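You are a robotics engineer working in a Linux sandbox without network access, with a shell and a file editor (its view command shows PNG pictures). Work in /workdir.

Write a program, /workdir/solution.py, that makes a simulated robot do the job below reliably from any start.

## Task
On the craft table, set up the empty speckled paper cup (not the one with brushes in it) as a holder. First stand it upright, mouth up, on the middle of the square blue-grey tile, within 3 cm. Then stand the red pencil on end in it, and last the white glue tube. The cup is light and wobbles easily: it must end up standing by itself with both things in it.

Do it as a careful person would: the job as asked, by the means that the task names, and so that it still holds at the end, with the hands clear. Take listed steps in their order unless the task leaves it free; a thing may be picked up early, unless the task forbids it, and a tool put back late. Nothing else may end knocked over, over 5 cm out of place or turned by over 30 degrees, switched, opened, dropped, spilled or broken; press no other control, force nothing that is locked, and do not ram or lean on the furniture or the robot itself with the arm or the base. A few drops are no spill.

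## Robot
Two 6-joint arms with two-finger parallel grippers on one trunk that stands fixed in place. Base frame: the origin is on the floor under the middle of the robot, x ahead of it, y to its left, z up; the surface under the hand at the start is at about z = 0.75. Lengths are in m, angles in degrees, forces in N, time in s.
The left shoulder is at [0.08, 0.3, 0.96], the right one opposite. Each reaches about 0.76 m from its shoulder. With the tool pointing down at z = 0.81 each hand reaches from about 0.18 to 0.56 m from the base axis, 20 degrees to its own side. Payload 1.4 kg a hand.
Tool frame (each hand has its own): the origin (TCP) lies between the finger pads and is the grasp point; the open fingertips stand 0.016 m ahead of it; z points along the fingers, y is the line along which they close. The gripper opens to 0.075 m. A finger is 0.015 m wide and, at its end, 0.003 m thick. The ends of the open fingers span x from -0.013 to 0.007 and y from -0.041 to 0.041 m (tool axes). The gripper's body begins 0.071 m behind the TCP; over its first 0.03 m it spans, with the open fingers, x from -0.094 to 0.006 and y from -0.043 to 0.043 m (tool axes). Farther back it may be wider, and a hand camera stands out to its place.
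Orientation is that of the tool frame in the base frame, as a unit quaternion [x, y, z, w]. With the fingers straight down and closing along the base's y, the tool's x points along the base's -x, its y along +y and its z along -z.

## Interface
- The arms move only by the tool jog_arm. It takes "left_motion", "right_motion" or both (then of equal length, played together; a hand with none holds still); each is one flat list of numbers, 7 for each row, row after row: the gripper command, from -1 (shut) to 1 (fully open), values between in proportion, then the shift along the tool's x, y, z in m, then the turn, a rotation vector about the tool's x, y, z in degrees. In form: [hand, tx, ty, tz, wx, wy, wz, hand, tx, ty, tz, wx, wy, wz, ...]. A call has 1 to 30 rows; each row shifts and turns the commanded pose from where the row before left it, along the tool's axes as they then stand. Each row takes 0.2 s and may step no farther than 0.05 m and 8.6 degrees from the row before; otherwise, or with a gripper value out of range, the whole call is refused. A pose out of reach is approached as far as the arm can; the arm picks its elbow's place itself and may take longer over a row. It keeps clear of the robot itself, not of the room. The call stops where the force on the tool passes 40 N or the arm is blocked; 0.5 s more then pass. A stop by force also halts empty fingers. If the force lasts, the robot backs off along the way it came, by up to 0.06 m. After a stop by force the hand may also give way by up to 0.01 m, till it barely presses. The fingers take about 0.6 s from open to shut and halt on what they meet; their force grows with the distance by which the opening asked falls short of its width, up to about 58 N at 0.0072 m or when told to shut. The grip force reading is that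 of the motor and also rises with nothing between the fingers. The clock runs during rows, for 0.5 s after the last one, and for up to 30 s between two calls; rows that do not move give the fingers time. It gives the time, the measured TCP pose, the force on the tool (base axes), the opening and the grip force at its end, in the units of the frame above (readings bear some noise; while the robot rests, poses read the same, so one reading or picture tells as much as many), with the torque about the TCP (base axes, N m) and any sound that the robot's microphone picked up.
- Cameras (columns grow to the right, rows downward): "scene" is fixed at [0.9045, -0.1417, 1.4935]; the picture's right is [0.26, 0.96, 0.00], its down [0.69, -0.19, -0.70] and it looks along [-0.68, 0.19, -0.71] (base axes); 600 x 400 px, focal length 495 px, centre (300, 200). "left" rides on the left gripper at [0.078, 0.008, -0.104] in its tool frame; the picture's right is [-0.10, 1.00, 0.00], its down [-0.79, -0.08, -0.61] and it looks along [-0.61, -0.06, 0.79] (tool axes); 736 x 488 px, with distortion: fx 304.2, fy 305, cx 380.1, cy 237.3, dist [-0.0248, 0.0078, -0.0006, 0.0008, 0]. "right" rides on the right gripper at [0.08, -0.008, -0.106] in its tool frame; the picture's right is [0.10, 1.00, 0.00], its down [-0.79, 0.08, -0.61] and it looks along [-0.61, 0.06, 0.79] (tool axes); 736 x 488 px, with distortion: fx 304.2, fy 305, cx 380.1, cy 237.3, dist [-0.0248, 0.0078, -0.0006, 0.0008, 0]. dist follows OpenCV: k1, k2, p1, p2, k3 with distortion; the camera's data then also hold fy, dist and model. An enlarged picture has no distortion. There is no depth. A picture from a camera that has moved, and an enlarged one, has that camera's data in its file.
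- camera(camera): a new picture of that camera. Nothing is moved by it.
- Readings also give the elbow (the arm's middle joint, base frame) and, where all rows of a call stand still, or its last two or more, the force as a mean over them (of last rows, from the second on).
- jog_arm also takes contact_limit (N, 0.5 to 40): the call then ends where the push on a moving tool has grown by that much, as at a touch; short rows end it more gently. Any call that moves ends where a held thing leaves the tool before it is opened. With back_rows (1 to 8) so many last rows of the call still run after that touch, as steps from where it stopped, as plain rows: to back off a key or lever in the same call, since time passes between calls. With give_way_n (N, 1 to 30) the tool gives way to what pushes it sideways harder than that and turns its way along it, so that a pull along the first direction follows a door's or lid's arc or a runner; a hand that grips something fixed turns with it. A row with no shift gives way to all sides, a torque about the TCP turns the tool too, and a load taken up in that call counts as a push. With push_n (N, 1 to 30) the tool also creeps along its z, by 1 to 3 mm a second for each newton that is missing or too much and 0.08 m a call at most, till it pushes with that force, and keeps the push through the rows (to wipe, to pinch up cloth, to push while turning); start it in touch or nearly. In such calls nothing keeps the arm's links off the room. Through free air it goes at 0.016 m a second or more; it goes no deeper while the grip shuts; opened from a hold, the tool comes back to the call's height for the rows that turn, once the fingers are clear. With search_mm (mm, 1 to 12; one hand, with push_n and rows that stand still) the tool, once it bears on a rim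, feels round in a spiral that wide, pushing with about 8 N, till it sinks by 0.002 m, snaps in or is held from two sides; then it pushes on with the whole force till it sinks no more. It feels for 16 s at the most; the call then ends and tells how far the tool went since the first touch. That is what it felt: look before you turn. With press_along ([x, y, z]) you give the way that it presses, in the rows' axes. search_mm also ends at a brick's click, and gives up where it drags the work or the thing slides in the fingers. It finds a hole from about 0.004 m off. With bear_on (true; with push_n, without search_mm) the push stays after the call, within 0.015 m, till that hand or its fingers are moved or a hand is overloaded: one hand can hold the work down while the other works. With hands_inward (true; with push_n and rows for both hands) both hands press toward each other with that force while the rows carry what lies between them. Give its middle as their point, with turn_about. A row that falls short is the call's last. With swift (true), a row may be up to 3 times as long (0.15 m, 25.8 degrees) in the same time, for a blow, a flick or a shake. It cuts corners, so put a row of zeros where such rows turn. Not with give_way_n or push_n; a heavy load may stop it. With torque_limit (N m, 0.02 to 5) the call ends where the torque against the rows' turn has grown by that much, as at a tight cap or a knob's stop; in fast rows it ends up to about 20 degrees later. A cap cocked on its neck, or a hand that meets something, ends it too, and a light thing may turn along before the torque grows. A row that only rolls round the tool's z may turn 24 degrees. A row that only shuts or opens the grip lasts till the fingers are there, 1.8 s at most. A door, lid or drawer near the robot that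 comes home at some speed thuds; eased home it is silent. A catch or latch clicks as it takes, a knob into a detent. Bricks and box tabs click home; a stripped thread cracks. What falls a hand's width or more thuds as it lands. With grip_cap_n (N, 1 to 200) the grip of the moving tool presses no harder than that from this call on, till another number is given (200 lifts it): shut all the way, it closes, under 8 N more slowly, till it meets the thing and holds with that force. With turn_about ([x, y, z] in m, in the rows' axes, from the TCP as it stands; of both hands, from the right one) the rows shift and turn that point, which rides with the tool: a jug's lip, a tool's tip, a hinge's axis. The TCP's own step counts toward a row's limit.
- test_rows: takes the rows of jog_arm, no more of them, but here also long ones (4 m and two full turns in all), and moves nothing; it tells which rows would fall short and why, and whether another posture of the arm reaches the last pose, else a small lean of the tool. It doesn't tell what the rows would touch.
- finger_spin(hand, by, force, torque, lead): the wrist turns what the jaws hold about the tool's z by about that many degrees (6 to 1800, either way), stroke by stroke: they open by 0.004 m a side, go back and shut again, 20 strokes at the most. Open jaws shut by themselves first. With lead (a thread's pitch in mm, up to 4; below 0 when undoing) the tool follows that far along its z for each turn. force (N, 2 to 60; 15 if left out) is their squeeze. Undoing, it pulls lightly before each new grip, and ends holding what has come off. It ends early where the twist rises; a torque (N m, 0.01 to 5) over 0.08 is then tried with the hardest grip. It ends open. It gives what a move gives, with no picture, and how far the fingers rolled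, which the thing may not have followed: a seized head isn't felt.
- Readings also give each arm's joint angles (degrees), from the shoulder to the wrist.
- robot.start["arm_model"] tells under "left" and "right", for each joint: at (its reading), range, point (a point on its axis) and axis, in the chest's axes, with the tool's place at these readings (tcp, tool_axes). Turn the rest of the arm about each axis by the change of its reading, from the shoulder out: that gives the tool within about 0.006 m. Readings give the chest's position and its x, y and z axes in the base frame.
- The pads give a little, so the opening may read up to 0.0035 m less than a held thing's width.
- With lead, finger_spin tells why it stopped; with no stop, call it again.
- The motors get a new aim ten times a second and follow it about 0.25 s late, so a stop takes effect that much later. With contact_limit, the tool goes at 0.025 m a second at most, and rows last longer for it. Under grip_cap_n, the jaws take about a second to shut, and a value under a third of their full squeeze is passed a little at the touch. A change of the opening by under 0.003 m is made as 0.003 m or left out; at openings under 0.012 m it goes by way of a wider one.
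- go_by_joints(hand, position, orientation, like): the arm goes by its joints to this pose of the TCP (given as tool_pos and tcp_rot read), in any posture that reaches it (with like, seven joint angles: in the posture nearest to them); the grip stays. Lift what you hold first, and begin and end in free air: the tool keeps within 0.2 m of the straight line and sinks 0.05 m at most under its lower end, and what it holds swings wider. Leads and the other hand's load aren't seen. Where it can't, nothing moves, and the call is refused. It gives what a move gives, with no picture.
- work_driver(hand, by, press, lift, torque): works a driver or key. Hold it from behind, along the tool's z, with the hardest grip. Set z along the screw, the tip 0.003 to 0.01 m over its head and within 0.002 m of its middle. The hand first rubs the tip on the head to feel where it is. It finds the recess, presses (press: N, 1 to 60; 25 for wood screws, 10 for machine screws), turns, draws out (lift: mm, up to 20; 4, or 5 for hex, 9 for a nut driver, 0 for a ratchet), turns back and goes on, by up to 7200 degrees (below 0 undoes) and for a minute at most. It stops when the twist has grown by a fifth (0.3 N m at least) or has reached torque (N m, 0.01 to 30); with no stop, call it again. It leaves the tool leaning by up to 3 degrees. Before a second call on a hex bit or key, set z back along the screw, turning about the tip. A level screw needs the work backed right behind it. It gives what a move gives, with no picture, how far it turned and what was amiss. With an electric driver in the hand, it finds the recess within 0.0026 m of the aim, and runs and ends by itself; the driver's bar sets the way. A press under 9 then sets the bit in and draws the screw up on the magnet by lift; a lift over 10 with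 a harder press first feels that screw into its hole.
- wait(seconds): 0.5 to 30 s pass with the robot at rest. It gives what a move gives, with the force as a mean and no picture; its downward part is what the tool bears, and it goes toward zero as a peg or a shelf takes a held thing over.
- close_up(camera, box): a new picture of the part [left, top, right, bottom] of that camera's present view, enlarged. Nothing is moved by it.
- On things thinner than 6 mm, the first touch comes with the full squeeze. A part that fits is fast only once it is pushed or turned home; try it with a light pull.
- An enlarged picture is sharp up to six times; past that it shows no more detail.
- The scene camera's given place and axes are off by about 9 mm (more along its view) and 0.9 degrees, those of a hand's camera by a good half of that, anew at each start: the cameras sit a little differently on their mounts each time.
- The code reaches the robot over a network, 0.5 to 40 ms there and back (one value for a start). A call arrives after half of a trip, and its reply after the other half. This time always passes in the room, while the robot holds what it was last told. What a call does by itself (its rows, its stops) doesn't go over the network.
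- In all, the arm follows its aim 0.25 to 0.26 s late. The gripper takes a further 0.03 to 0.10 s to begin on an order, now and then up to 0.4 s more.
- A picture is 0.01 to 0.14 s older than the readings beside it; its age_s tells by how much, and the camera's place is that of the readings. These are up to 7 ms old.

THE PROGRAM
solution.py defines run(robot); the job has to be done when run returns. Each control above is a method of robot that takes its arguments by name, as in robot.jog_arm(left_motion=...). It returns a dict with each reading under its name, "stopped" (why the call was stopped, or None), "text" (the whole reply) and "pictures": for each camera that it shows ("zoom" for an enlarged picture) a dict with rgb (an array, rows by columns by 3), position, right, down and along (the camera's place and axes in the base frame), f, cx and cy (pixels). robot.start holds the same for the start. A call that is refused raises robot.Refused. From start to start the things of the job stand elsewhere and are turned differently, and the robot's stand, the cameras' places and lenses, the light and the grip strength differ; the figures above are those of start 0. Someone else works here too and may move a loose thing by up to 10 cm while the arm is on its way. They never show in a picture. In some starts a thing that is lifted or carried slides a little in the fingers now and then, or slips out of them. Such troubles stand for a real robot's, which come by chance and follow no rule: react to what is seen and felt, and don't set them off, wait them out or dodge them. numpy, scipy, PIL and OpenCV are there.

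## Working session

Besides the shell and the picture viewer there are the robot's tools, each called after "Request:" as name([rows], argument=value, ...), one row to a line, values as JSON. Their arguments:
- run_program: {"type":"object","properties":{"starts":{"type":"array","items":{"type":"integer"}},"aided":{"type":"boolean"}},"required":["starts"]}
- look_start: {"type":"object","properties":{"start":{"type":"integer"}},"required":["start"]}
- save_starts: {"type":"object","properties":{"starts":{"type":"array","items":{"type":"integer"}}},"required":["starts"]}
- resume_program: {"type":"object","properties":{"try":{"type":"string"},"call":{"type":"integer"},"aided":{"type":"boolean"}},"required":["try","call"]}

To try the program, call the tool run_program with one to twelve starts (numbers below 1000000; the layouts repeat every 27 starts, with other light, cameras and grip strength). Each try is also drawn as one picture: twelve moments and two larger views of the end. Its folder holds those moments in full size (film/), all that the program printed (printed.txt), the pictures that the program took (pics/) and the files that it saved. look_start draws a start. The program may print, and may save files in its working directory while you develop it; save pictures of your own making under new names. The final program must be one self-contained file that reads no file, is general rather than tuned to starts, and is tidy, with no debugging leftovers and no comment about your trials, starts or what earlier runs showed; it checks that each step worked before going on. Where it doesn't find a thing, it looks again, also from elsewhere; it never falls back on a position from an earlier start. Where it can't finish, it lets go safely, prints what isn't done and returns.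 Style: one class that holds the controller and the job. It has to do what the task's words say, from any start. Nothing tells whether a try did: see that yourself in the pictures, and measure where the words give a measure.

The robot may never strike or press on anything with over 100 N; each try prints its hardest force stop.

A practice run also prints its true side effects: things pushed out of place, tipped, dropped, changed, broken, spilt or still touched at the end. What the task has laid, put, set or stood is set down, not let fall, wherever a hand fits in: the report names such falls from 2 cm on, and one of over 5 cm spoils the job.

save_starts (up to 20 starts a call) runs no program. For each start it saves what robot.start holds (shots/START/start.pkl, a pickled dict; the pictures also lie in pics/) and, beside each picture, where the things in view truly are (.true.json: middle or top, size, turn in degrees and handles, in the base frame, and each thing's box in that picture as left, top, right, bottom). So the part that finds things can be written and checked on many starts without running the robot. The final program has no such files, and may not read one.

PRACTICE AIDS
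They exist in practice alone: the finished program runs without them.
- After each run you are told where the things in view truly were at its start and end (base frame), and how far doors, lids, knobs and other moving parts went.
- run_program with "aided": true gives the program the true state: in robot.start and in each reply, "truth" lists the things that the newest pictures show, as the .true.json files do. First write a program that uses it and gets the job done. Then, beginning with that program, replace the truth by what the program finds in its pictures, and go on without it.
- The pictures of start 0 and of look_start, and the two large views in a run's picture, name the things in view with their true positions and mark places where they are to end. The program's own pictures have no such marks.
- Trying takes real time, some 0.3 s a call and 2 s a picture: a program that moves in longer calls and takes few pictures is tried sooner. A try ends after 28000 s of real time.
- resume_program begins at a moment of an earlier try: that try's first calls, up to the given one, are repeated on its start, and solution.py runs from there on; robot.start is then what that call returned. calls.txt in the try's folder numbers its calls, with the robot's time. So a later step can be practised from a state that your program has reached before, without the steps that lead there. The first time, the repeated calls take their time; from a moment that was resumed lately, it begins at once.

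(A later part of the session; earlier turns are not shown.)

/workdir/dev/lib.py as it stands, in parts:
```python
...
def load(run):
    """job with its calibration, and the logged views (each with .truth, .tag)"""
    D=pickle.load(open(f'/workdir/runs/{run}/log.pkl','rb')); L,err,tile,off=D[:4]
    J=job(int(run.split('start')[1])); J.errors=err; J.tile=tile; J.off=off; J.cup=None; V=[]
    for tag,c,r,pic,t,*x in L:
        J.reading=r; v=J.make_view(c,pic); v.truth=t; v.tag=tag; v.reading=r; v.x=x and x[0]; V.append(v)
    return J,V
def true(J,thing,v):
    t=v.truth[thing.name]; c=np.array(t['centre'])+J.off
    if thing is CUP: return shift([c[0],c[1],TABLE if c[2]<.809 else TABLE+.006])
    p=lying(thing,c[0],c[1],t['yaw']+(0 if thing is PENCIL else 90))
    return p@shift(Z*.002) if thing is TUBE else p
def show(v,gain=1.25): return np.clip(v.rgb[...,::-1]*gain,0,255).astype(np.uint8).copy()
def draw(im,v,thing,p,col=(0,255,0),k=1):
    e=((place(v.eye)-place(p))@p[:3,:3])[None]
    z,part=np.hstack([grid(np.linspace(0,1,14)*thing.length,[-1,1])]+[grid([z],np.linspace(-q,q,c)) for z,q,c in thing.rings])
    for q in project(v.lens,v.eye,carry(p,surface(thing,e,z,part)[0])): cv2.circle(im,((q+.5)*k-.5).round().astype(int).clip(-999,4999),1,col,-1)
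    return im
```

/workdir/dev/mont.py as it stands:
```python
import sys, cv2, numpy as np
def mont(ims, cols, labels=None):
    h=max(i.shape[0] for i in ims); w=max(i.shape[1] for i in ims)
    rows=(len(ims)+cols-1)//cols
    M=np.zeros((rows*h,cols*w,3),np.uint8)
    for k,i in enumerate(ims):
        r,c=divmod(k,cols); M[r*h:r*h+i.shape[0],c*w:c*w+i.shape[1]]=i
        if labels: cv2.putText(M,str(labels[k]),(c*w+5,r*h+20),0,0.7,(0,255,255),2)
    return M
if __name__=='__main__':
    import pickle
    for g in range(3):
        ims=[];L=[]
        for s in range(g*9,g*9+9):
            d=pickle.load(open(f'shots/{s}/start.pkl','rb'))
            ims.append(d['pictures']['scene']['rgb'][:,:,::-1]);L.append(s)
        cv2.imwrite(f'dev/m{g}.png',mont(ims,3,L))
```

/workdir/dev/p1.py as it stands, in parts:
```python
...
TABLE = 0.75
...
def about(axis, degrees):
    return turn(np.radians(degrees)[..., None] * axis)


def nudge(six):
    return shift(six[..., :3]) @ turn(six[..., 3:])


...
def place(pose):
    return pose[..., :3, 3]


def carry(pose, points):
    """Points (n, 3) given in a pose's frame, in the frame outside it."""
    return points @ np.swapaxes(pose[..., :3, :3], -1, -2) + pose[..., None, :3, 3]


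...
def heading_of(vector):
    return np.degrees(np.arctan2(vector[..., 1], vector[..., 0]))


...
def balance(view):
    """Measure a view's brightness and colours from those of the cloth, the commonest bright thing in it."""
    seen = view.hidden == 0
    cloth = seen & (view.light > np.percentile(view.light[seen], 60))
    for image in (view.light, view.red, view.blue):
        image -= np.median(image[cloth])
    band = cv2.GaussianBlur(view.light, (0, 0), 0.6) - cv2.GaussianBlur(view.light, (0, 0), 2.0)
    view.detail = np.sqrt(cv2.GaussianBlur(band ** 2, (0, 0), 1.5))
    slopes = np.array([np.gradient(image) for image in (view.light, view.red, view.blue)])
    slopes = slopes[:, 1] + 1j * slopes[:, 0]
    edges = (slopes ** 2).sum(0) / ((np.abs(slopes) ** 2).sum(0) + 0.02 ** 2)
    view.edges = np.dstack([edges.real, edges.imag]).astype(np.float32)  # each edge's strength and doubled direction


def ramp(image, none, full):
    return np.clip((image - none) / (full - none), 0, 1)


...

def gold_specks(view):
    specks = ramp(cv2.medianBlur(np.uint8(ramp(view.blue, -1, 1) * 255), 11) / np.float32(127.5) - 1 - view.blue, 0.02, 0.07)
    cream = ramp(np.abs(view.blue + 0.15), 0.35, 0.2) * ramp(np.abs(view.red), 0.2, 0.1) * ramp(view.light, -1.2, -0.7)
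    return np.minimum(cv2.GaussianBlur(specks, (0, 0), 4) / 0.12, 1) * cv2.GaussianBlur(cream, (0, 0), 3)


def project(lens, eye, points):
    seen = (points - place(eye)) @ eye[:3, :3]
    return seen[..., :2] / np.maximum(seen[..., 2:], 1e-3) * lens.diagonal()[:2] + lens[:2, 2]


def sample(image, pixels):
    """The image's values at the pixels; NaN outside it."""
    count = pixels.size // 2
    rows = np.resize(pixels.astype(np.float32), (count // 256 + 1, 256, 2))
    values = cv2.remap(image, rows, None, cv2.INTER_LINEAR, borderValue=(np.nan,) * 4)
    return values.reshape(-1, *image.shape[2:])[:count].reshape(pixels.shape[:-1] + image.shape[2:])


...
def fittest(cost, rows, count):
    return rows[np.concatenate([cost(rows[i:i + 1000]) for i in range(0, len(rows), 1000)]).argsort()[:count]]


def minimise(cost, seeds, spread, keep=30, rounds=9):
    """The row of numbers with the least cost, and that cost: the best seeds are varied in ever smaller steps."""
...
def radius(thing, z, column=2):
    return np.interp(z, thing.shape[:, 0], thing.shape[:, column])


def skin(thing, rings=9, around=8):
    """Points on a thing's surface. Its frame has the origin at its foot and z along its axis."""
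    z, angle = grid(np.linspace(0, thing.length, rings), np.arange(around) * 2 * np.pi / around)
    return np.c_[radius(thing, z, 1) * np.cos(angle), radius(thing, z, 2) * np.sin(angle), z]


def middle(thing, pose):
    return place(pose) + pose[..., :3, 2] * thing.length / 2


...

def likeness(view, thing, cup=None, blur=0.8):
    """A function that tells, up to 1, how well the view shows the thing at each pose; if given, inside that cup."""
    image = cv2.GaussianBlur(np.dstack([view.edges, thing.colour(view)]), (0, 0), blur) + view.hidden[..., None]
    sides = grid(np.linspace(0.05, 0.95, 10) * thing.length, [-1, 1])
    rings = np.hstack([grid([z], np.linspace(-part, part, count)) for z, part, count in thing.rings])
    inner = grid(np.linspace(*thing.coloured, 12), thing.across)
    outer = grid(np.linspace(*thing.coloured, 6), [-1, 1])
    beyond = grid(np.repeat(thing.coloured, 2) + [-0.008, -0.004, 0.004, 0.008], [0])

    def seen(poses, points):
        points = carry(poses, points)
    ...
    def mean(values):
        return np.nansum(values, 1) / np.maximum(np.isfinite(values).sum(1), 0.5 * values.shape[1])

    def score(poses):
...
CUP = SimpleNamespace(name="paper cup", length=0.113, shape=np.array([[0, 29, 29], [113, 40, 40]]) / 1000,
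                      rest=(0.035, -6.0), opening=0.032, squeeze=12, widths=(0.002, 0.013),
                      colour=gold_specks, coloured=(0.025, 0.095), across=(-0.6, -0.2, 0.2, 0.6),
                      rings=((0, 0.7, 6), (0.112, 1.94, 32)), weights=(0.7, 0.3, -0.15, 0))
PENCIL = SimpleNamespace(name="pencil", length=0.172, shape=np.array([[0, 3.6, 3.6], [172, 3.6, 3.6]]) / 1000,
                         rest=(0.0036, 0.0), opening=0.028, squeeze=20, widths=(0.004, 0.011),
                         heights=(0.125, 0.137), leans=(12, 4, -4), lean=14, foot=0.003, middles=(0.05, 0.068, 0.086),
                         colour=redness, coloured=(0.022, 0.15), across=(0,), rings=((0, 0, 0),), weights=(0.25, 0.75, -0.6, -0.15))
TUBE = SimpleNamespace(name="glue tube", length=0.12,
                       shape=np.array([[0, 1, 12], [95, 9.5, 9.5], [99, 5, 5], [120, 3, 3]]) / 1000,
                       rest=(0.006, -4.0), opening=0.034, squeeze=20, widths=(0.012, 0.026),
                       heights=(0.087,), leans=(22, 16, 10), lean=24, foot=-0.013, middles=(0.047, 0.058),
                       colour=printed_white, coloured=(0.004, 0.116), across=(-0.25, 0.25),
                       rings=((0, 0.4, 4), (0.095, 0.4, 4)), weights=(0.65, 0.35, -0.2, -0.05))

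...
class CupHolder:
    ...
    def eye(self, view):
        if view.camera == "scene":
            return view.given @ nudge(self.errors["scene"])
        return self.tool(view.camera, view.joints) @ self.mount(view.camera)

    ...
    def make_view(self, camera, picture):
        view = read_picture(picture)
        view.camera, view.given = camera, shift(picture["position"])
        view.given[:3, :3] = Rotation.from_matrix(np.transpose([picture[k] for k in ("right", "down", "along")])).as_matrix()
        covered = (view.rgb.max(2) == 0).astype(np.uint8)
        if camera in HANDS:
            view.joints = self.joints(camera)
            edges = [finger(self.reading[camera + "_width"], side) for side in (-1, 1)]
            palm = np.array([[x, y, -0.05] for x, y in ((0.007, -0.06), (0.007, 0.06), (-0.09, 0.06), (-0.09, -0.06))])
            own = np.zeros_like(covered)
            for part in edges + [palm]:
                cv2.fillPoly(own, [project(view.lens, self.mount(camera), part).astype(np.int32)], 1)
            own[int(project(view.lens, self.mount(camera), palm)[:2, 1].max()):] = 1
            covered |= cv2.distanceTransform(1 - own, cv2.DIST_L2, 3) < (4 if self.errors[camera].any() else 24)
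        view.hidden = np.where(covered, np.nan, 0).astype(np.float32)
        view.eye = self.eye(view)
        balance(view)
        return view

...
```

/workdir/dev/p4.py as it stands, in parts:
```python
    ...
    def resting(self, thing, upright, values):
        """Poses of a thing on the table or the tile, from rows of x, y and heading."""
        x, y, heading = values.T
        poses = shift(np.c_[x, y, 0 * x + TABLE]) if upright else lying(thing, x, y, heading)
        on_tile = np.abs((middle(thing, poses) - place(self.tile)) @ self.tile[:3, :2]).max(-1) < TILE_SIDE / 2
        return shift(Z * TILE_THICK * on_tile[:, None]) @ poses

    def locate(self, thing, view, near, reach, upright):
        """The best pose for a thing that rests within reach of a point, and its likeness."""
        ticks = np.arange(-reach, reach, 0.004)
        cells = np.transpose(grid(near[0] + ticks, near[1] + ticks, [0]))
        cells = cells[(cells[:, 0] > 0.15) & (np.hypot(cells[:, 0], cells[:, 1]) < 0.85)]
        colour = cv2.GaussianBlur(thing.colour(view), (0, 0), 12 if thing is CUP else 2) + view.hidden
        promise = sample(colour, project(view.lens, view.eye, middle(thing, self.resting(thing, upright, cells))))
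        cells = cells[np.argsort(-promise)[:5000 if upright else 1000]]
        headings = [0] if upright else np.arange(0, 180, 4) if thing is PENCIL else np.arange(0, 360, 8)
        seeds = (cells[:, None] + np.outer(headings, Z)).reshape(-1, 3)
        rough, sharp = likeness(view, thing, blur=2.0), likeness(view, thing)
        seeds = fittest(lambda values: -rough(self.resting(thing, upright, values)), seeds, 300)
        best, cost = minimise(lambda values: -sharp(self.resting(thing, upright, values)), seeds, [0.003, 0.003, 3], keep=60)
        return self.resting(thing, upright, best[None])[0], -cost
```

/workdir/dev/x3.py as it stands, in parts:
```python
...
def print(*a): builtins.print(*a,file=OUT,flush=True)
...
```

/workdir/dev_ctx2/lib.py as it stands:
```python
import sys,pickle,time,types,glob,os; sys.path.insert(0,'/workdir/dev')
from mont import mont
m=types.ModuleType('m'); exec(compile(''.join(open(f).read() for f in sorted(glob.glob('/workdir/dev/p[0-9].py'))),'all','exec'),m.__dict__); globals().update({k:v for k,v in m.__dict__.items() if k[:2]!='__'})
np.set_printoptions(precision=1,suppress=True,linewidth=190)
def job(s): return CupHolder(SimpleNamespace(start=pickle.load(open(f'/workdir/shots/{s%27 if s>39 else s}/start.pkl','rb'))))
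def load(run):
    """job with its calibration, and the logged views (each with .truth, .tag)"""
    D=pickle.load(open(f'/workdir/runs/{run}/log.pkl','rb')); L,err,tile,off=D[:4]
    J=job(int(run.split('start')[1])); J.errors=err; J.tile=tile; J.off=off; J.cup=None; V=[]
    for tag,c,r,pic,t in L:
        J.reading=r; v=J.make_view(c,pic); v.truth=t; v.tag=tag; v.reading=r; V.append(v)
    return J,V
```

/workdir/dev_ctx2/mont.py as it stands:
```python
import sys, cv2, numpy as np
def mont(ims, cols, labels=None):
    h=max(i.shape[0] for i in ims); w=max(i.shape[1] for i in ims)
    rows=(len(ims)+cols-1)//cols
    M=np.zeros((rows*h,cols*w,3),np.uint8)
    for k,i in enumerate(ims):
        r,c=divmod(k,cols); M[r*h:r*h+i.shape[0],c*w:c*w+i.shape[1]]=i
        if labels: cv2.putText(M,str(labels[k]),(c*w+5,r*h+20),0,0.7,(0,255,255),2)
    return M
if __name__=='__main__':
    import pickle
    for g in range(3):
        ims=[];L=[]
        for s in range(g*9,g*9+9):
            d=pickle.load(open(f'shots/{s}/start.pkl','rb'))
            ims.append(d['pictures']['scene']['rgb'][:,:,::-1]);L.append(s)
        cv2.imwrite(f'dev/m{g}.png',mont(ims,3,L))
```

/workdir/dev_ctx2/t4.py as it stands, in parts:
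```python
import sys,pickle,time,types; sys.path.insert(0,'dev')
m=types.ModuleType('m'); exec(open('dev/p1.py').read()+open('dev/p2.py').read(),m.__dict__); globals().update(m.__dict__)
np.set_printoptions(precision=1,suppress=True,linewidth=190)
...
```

View /workdir/dev/m0.png

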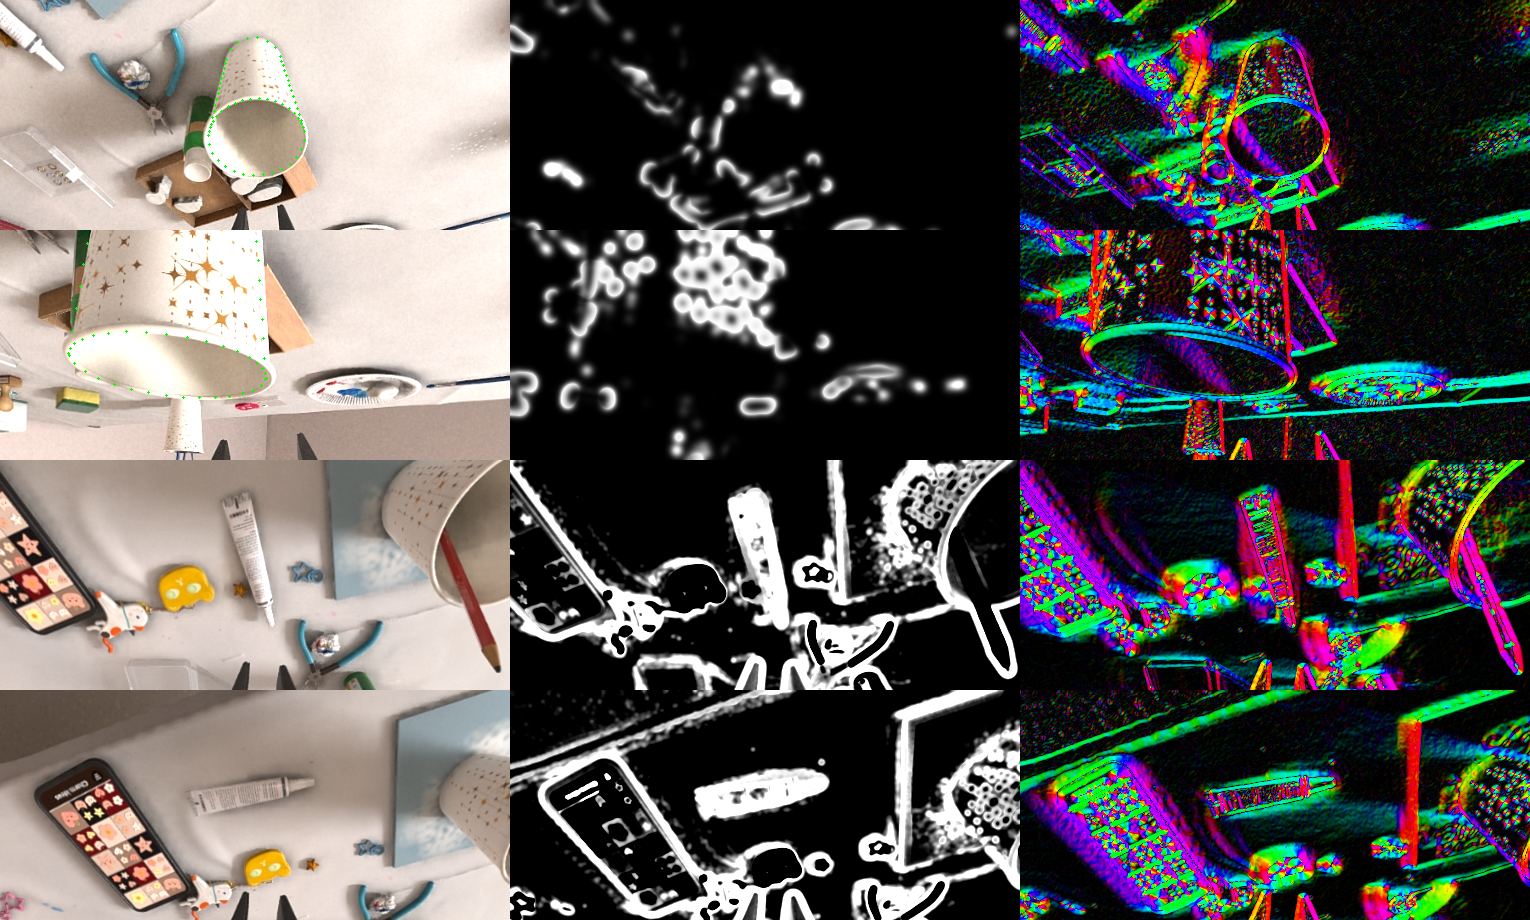

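```bash
cd /workdir; python - <<'E'
s=open('dev/p1.py').read()
s=s.replace('''    edges = (slopes ** 2).sum(0) / ((np.abs(slopes) ** 2).sum(0) + 0.02 ** 2)
''','''    power = (np.abs(slopes) ** 2).sum(0)
    edges = (slopes ** 2).sum(0) / (0.6 * power + 0.9 * cv2.GaussianBlur(power, (0, 0), 2.5) + 0.015 ** 2)
''')
a=s.index('def gold_specks'); b=s.index('def project(')
s=s[:a]+'''def speckled_cream(view):
    cream = ramp(np.abs(view.blue + 0.15), 0.35, 0.22) * ramp(np.abs(view.red), 0.2, 0.1) * ramp(view.light, -1.2, -0.7)
    slopes = np.gradient(view.light)
    xx, yy, xy = (cv2.GaussianBlur(slopes[i] * slopes[j], (0, 0), 3) for i, j in ((0, 0), (1, 1), (0, 1)))
    specks = np.sqrt(np.maximum(xx + yy - np.hypot(xx - yy, 2 * xy), 0))  # contrast in every direction, unlike an edge's
    return ramp(specks, 0.006, 0.016) * cv2.GaussianBlur(cream, (0, 0), 3)


'''+s[b:]
s=s.replace("colour=gold_specks","colour=speckled_cream")
s=s.replace("rings=((0, 0.4, 4), (0.095, 0.4, 4))","rings=((0, 0.4, 4), (0.095, 0.4, 4), (0.035, 0.2, 2), (0.05, 0.2, 2), (0.065, 0.2, 2))")
s=s.replace("[[0, 1, 12], [95, 9.5, 9.5], [99, 5, 5], [120, 3, 3]]","[[0, 1, 12], [95, 8.5, 8.5], [99, 4.5, 4.5], [120, 3, 3]]")
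open('dev/p1.py','w').write(s)
s=open('dev/p4.py').read()
s=s.replace('''        cells = cells[(cells[:, 0] > 0.15) & (np.hypot(cells[:, 0], cells[:, 1]) < 0.85)]
''','''        height = view.eye[2, 3] - TABLE
        cells = cells[np.linalg.norm((cells - place(view.eye))[:, :2], axis=1) < (2 if thing is CUP else 1.3) * height]
''')
open('dev/p4.py','w').write(s)
E
cat > dev/t8.py <<'E'
from lib import *
import collections
R=collections.defaultdict(list)
for run in sys.argv[1:]:
    J,V=load(run)
    for i,v in enumerate(V):
        if v.tag.split()[0] not in('find','pre') or v.camera=='scene': continue
        thing=[t for t in(CUP,PENCIL,TUBE) if t.name in v.tag][0]
        if thing.name not in v.truth: continue
        tp=true(J,thing,v); pre='pre' in v.tag
        p,s=J.locate(thing,v,middle(thing,tp),.03 if pre else .35,thing is CUP)
        d=(middle(thing,p)-middle(thing,tp))@tp[:3,:3]*1e3; a=0 if thing is CUP else (heading_of(p[:3,2])-heading_of(tp[:3,2])+180)%360-180
        if thing is PENCIL: a=(a+90)%180-90
        hid=v.hidden.copy(); mask=np.zeros(hid.shape,np.uint8); cv2.fillConvexPoly(mask,cv2.convexHull(project(v.lens,v.eye,carry(tp,skin(thing)*[1.6,1.6,1])).clip(-999,1999).astype(np.int32)),1)
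        v.hidden=np.where(cv2.dilate(mask,np.ones((15,15),np.uint8)),np.nan,hid).astype(np.float32)
        f=J.locate(thing,v,middle(thing,tp),.35,thing is CUP)[1]
        if np.linalg.norm(d)>12 or abs(a)>5: print('BAD',run,i,v.tag,round(s,2),d,round(a))
        else: R[thing.name,pre].append([s*100,f*100,*d,a])
for k,r in R.items():
    r=np.array(r); print(k,len(r),'score',r[:,0].min().round(),np.median(r[:,0]).round(),'false',np.median(r[:,1]).round(),r[:,1].max().round(),'err',r[:,2:].mean(0),r[:,2:].std(0))
E
python dev/t8.py 010_start{1,4,10}
```

```text
BAD 010_start1 30 find glue tube 0.42 [ 13.3   3.4 188.1] -103
BAD 010_start4 30 find glue tube 0.47 [ 13.6   3.1 192.4] -100
BAD 010_start10 46 find glue tube 0.44 [ -1.7  -5.3 -25.8] 179
('paper cup', False) 6 score 49.0 55.0 false 28.0 30.0 err [-1.8 -0.5  0.   0. ] [1.4 1.4 0.  0. ]
('paper cup', True) 3 score 45.0 51.0 false 28.0 28.0 err [-1.7 -1.8  0.   0. ] [1.  1.5 0.  0. ]
('pencil', False) 10 score 88.0 90.0 false 19.0 45.0 err [ 0.   1.6  4.7 -0.3] [0.  1.3 2.7 0.3]
('pencil', True) 5 score 88.0 92.0 false 13.0 82.0 err [ 0.   3.8  5.1 -0.1] [0.  3.  2.8 0.3]
('glue tube', False) 11 score 53.0 57.0 false 41.0 46.0 err [-0.2 -1.3 -4.3  0. ] [0.1 1.9 1.4 0.7]
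('glue tube', True) 7 score 60.0 66.0 false 36.0 40.0 err [-0.1 -0.  -3.8  0.1] [0.1 2.8 1.5 0.9]
```

```bash
cd /workdir; python - <<'E'
s=open('dev/p4.py').read()
a=s.index('        colour = cv2.Gauss')
s=s[:a]+'''        colour = cv2.GaussianBlur(thing.colour(view), (0, 0), 800 * radius(thing, 0.05) * 0.7) + view.hidden
        promise = sample(colour, project(view.lens, view.eye, middle(thing, self.resting(thing, upright, cells))))
        cells = cells[np.argsort(-promise)[:5000 if upright else 1500]]
        headings = [0] if upright else np.arange(0, 180, 4) if thing is PENCIL else np.arange(0, 360, 8)
        rough, sharp = (lambda values, score=likeness(view, thing, blur=blur): -score(self.resting(thing, upright, values))
                        for blur in (2.0, 0.8))
        seeds = fittest(rough, (cells[:, None] + np.outer(headings, Z)).reshape(-1, 3), 300)
        best, cost = minimise(sharp, seeds, [0.003, 0.003, 3], keep=60)
        for flip in () if upright else (0, 180):
            seeds = best + Z * flip + np.outer(np.arange(-0.04, 0.04, 0.002), about(Z, best[2])[:3, 0])
            best, cost = min((best, cost), minimise(sharp, seeds, [0.002, 0.002, 2]), key=lambda found: found[1])
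        return self.resting(thing, upright, best[None])[0], -cost
'''
open('dev/p4.py','w').write(s)
E
python dev/t8.py 010_start{1,4,10}
cat > dev/t9.py <<'E'
from lib import *
ims=[]
for run,idx in(('010_start4',(29,30,36)),('010_start10',(39,45,46))):
  J,V=load(run)
  for i in idx:
    v=V[i]; thing=TUBE; tp=true(J,thing,v); p,s=J.locate(thing,v,middle(thing,tp),.35,False); hid=v.hidden
    mask=np.zeros(hid.shape,np.uint8); cv2.fillConvexPoly(mask,cv2.convexHull(project(v.lens,v.eye,carry(tp,skin(thing)*[1.6,1.6,1])).astype(np.int32)),1)
    v.hidden=np.where(cv2.dilate(mask,np.ones((15,15),np.uint8)),np.nan,hid).astype(np.float32); f,fs=J.locate(thing,v,middle(thing,tp),.35,False); v.hidden=hid
    w=thing.weights; c=[]
    for k in np.eye(4): thing.weights=k; c.append(likeness(v,thing)(np.array([p,f])))
    thing.weights=w; print(run,i,np.array(c).T.ravel()*100)
    ims.append(draw(draw(show(v),v,thing,p),v,thing,f,(0,0,255))[:260,110:620])
cv2.imwrite('dev/m0.png',mont(ims,3))
E
python dev/t9.py
```

```text
('paper cup', False) 6 score 49.0 55.0 false 28.0 30.0 err [-1.7 -0.5  0.   0. ] [1.4 1.4 0.  0. ]
('paper cup', True) 3 score 45.0 51.0 false 28.0 28.0 err [-1.7 -1.8  0.   0. ] [1.  1.5 0.  0. ]
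('pencil', False) 10 score 89.0 90.0 false 20.0 74.0 err [ 0.   1.6  4.8 -0.3] [0.  1.3 2.7 0.3]
('pencil', True) 5 score 88.0 92.0 false 13.0 83.0 err [ 0.   3.8  5.1 -0.1] [0.  3.  2.8 0.3]
('glue tube', False) 14 score 53.0 57.0 false 41.0 52.0 err [-0.1 -1.7 -3.9  0.1] [0.1 1.9 1.5 0.7]
('glue tube', True) 7 score 60.0 66.0 false 37.0 40.0 err [-0.1 -0.1 -3.8  0. ] [0.1 2.8 1.6 0.8]
010_start4 29 [43.3 94.6 22.2 49.5 29.3 74.6  3.3 95.3]
010_start4 30 [41.8 99.5  7.9 62.2 36.7 97.9 47.8 94. ]
010_start4 36 [55.3 95.9 14.9 49.2 24.  96.1 37.7  3.7]
010_start10 39 [47.1 96.2 38.  78.2 14.9 98.  21.6 42.3]
010_start10 45 [44.4 99.6 24.9 46.6 38.3 81.   4.4 12.8]
010_start10 46 [41.9 97.4 15.9 35.6 32.3 91.8 48.1 72.1]
```

View /workdir/dev/m0.png

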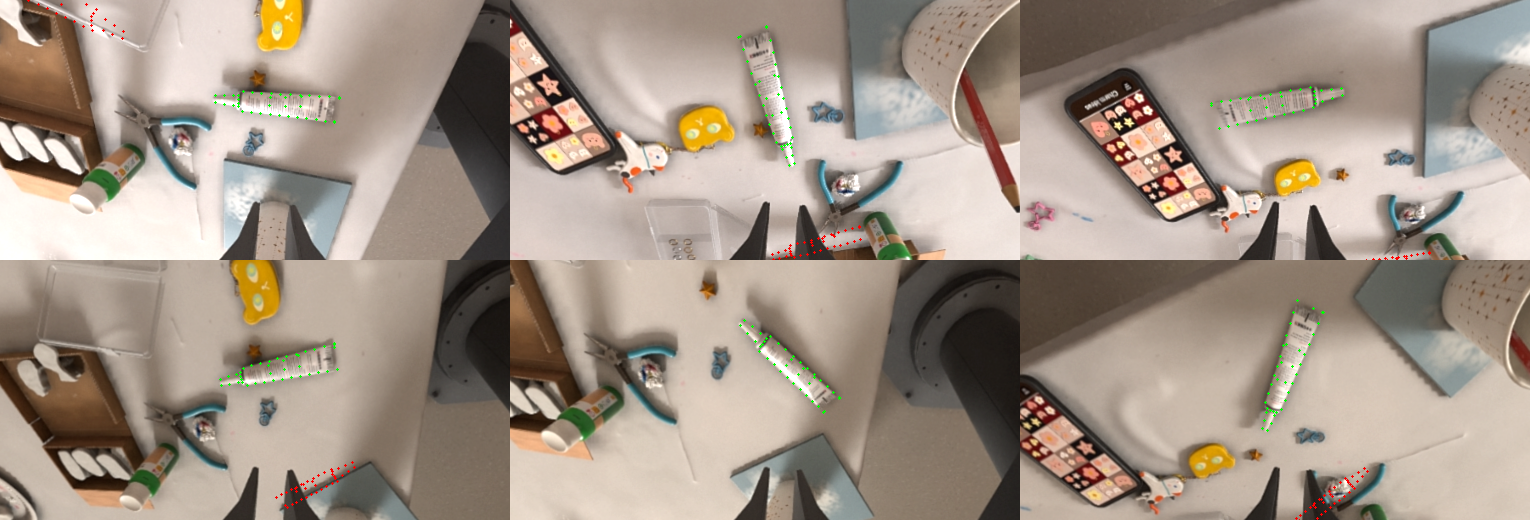

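```bash
cd /workdir; python - <<'E'
s=open('dev/p1.py').read()
s=s.replace("def likeness(view, thing, cup=None, blur=0.8):","def likeness(view, thing, shown, cup=None, blur=0.8):").replace("0.5 * values.shape[1]","shown * values.shape[1]")
s=s.replace('''    """A function that tells, up to 1, how well the view shows the thing at each pose; if given, inside that cup."""
''','''    """A function that rates, up to 1, how well the view shows the thing at each pose, if given inside that cup.

    A pose loses where less than the share `shown` of the thing is in sight.
    """
''')
s=s.replace("< (4 if self.errors","< (7 if self.errors")
open('dev/p1.py','w').write(s)
s=open('dev/p4.py').read()
s=s.replace("near, reach, upright):","near, reach, upright, shown=0.95):").replace("likeness(view, thing, blur=blur)","likeness(view, thing, shown, blur=blur)")
open('dev/p4.py','w').write(s)
E
sed -i 's/.03 if pre else .35,thing is CUP)/.03 if pre else .35,thing is CUP,.5 if pre else .95)/' dev/t8.py
cat > dev/t10.py <<'E'
from lib import *
from scipy.optimize import minimize
for thing in (TUBE,CUP):
    D=[]
    for run in('010_start1','010_start4','010_start10'):
        J,V=load(run)
        for v in V:
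            if v.tag in('find '+thing.name,'pre '+thing.name) and v.camera!='scene':
                tp=true(J,thing,v); p,s=J.locate(thing,v,middle(thing,tp),.02,thing is CUP,.5); D.append((v,p))
    D=D[::2] if thing is TUBE else D
    s0=thing.shape.copy(); r0=thing.rings
    def total():
        out=[]
        for v,p in D:
            sc=likeness(v,thing,.5); sp=np.array([0,1,1,1,0,0] if thing is TUBE else [1,1,0,0,0,0])*[1e-3,1e-3,1e-3,.01,0,0]
            out.append(-minimise(lambda x:-sc(p@nudge(x)),np.zeros((1,6)),sp*1.5,keep=8,rounds=7)[1])
        return np.mean(out)*100
    print(thing.name,total())
    for i,j in ([(0,2),(1,2),(2,2)] if thing is TUBE else [(0,2),(1,2)]):
        r=[]
        for d in(-2,-1,1):
            thing.shape=s0.copy(); thing.shape[i,j]+=d*1e-3
            if s0[i,1]==s0[i,2]: thing.shape[i,1]=thing.shape[i,2]
            r.append(total())
        print(' shape',i,np.array(r))
    thing.shape=s0; r=[]
    for d in(-4,-2,2):
        thing.rings=(r0[0],(r0[1][0]+d*1e-3,*r0[1][1:]),*r0[2:]); r.append(total())
    print(' ring',np.array(r)); thing.rings=r0
E
python dev/t10.py
```

```text
glue tube 61.50501431302844
 shape 0 [54.3 57.6 60.8]
 shape 1 [51.5 56.3 59.2]
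 shape 2 [59.7 60.5 61.8]
 ring [62.3 61.9 60.5]
paper cup 53.02445329136043
 shape 0 [49.3 50.5 56.3]
 shape 1 [47.2 50.3 57.6]
 ring [43.5 47.  58.4]
```

```bash
cd /workdir; cat > dev/t10.py <<'E'
from lib import *
thing=CUP; D=[]
for run in('010_start1','010_start4','010_start10'):
    J,V=load(run)
    for v in V:
        if v.tag in('find '+thing.name,'pre '+thing.name) and v.camera!='scene':
            tp=true(J,thing,v); p,s=J.locate(thing,v,middle(thing,tp),.02,thing is CUP,.5); D.append((v,p,tp))
def total(x):
    thing.shape=np.array([[0,x[0],x[0]],[109,x[1],x[1]],[111,x[2],x[2]],[113,x[2],x[2]]])/1e3; thing.rings=((0,.7,6),(x[3]/1e3,1.94,32)); out=[]
    for v,p,tp in D:
        sc=likeness(v,thing,.5); b,c=minimise(lambda x:-sc(p@nudge(x)),np.zeros((1,6)),np.array([2e-3,2e-3,0,0,0,0]),keep=8,rounds=7); out.append([-c*100,*(place(p@nudge(b))-place(tp))[:2]*1e3])
    return np.mean(out,0),np.std(out,0)
for x in([30,40,40,114],[30,40,41.5,114],[30,40,42.5,114],[30,40,41.5,112],[30,40,42.5,112],[30,40,41.5,116],[30,40,38.5,114],[31,41,41.5,114],[29,41,41.5,114]): print(x,*total(x))
E
python dev/t10.py
```

```text
[30, 40, 40, 114] [59.9 -4.2  0.2] [5.5 1.5 1.6]
[30, 40, 41.5, 114] [61.1 -3.2 -0.9] [9.2 1.2 1.5]
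[30, 40, 42.5, 114] [57.6 -2.6 -1.4] [8.7 0.8 1.4]
[30, 40, 41.5, 112] [59.5 -1.9 -2.7] [4.6 0.9 1.4]
[30, 40, 42.5, 112] [58.2 -2.3 -2.2] [4.5 1.3 1.9]
[30, 40, 41.5, 116] [57.  -5.5  0.9] [14.7  2.3  1.9]
[30, 40, 38.5, 114] [53.  -5.3  1.2] [4.8 1.8 1.7]
[31, 41, 41.5, 114] [61.5 -3.5 -1.3] [11.5  1.6  1.4]
[29, 41, 41.5, 114] [60.3 -3.5 -1. ] [10.1  1.1  1.5]
```

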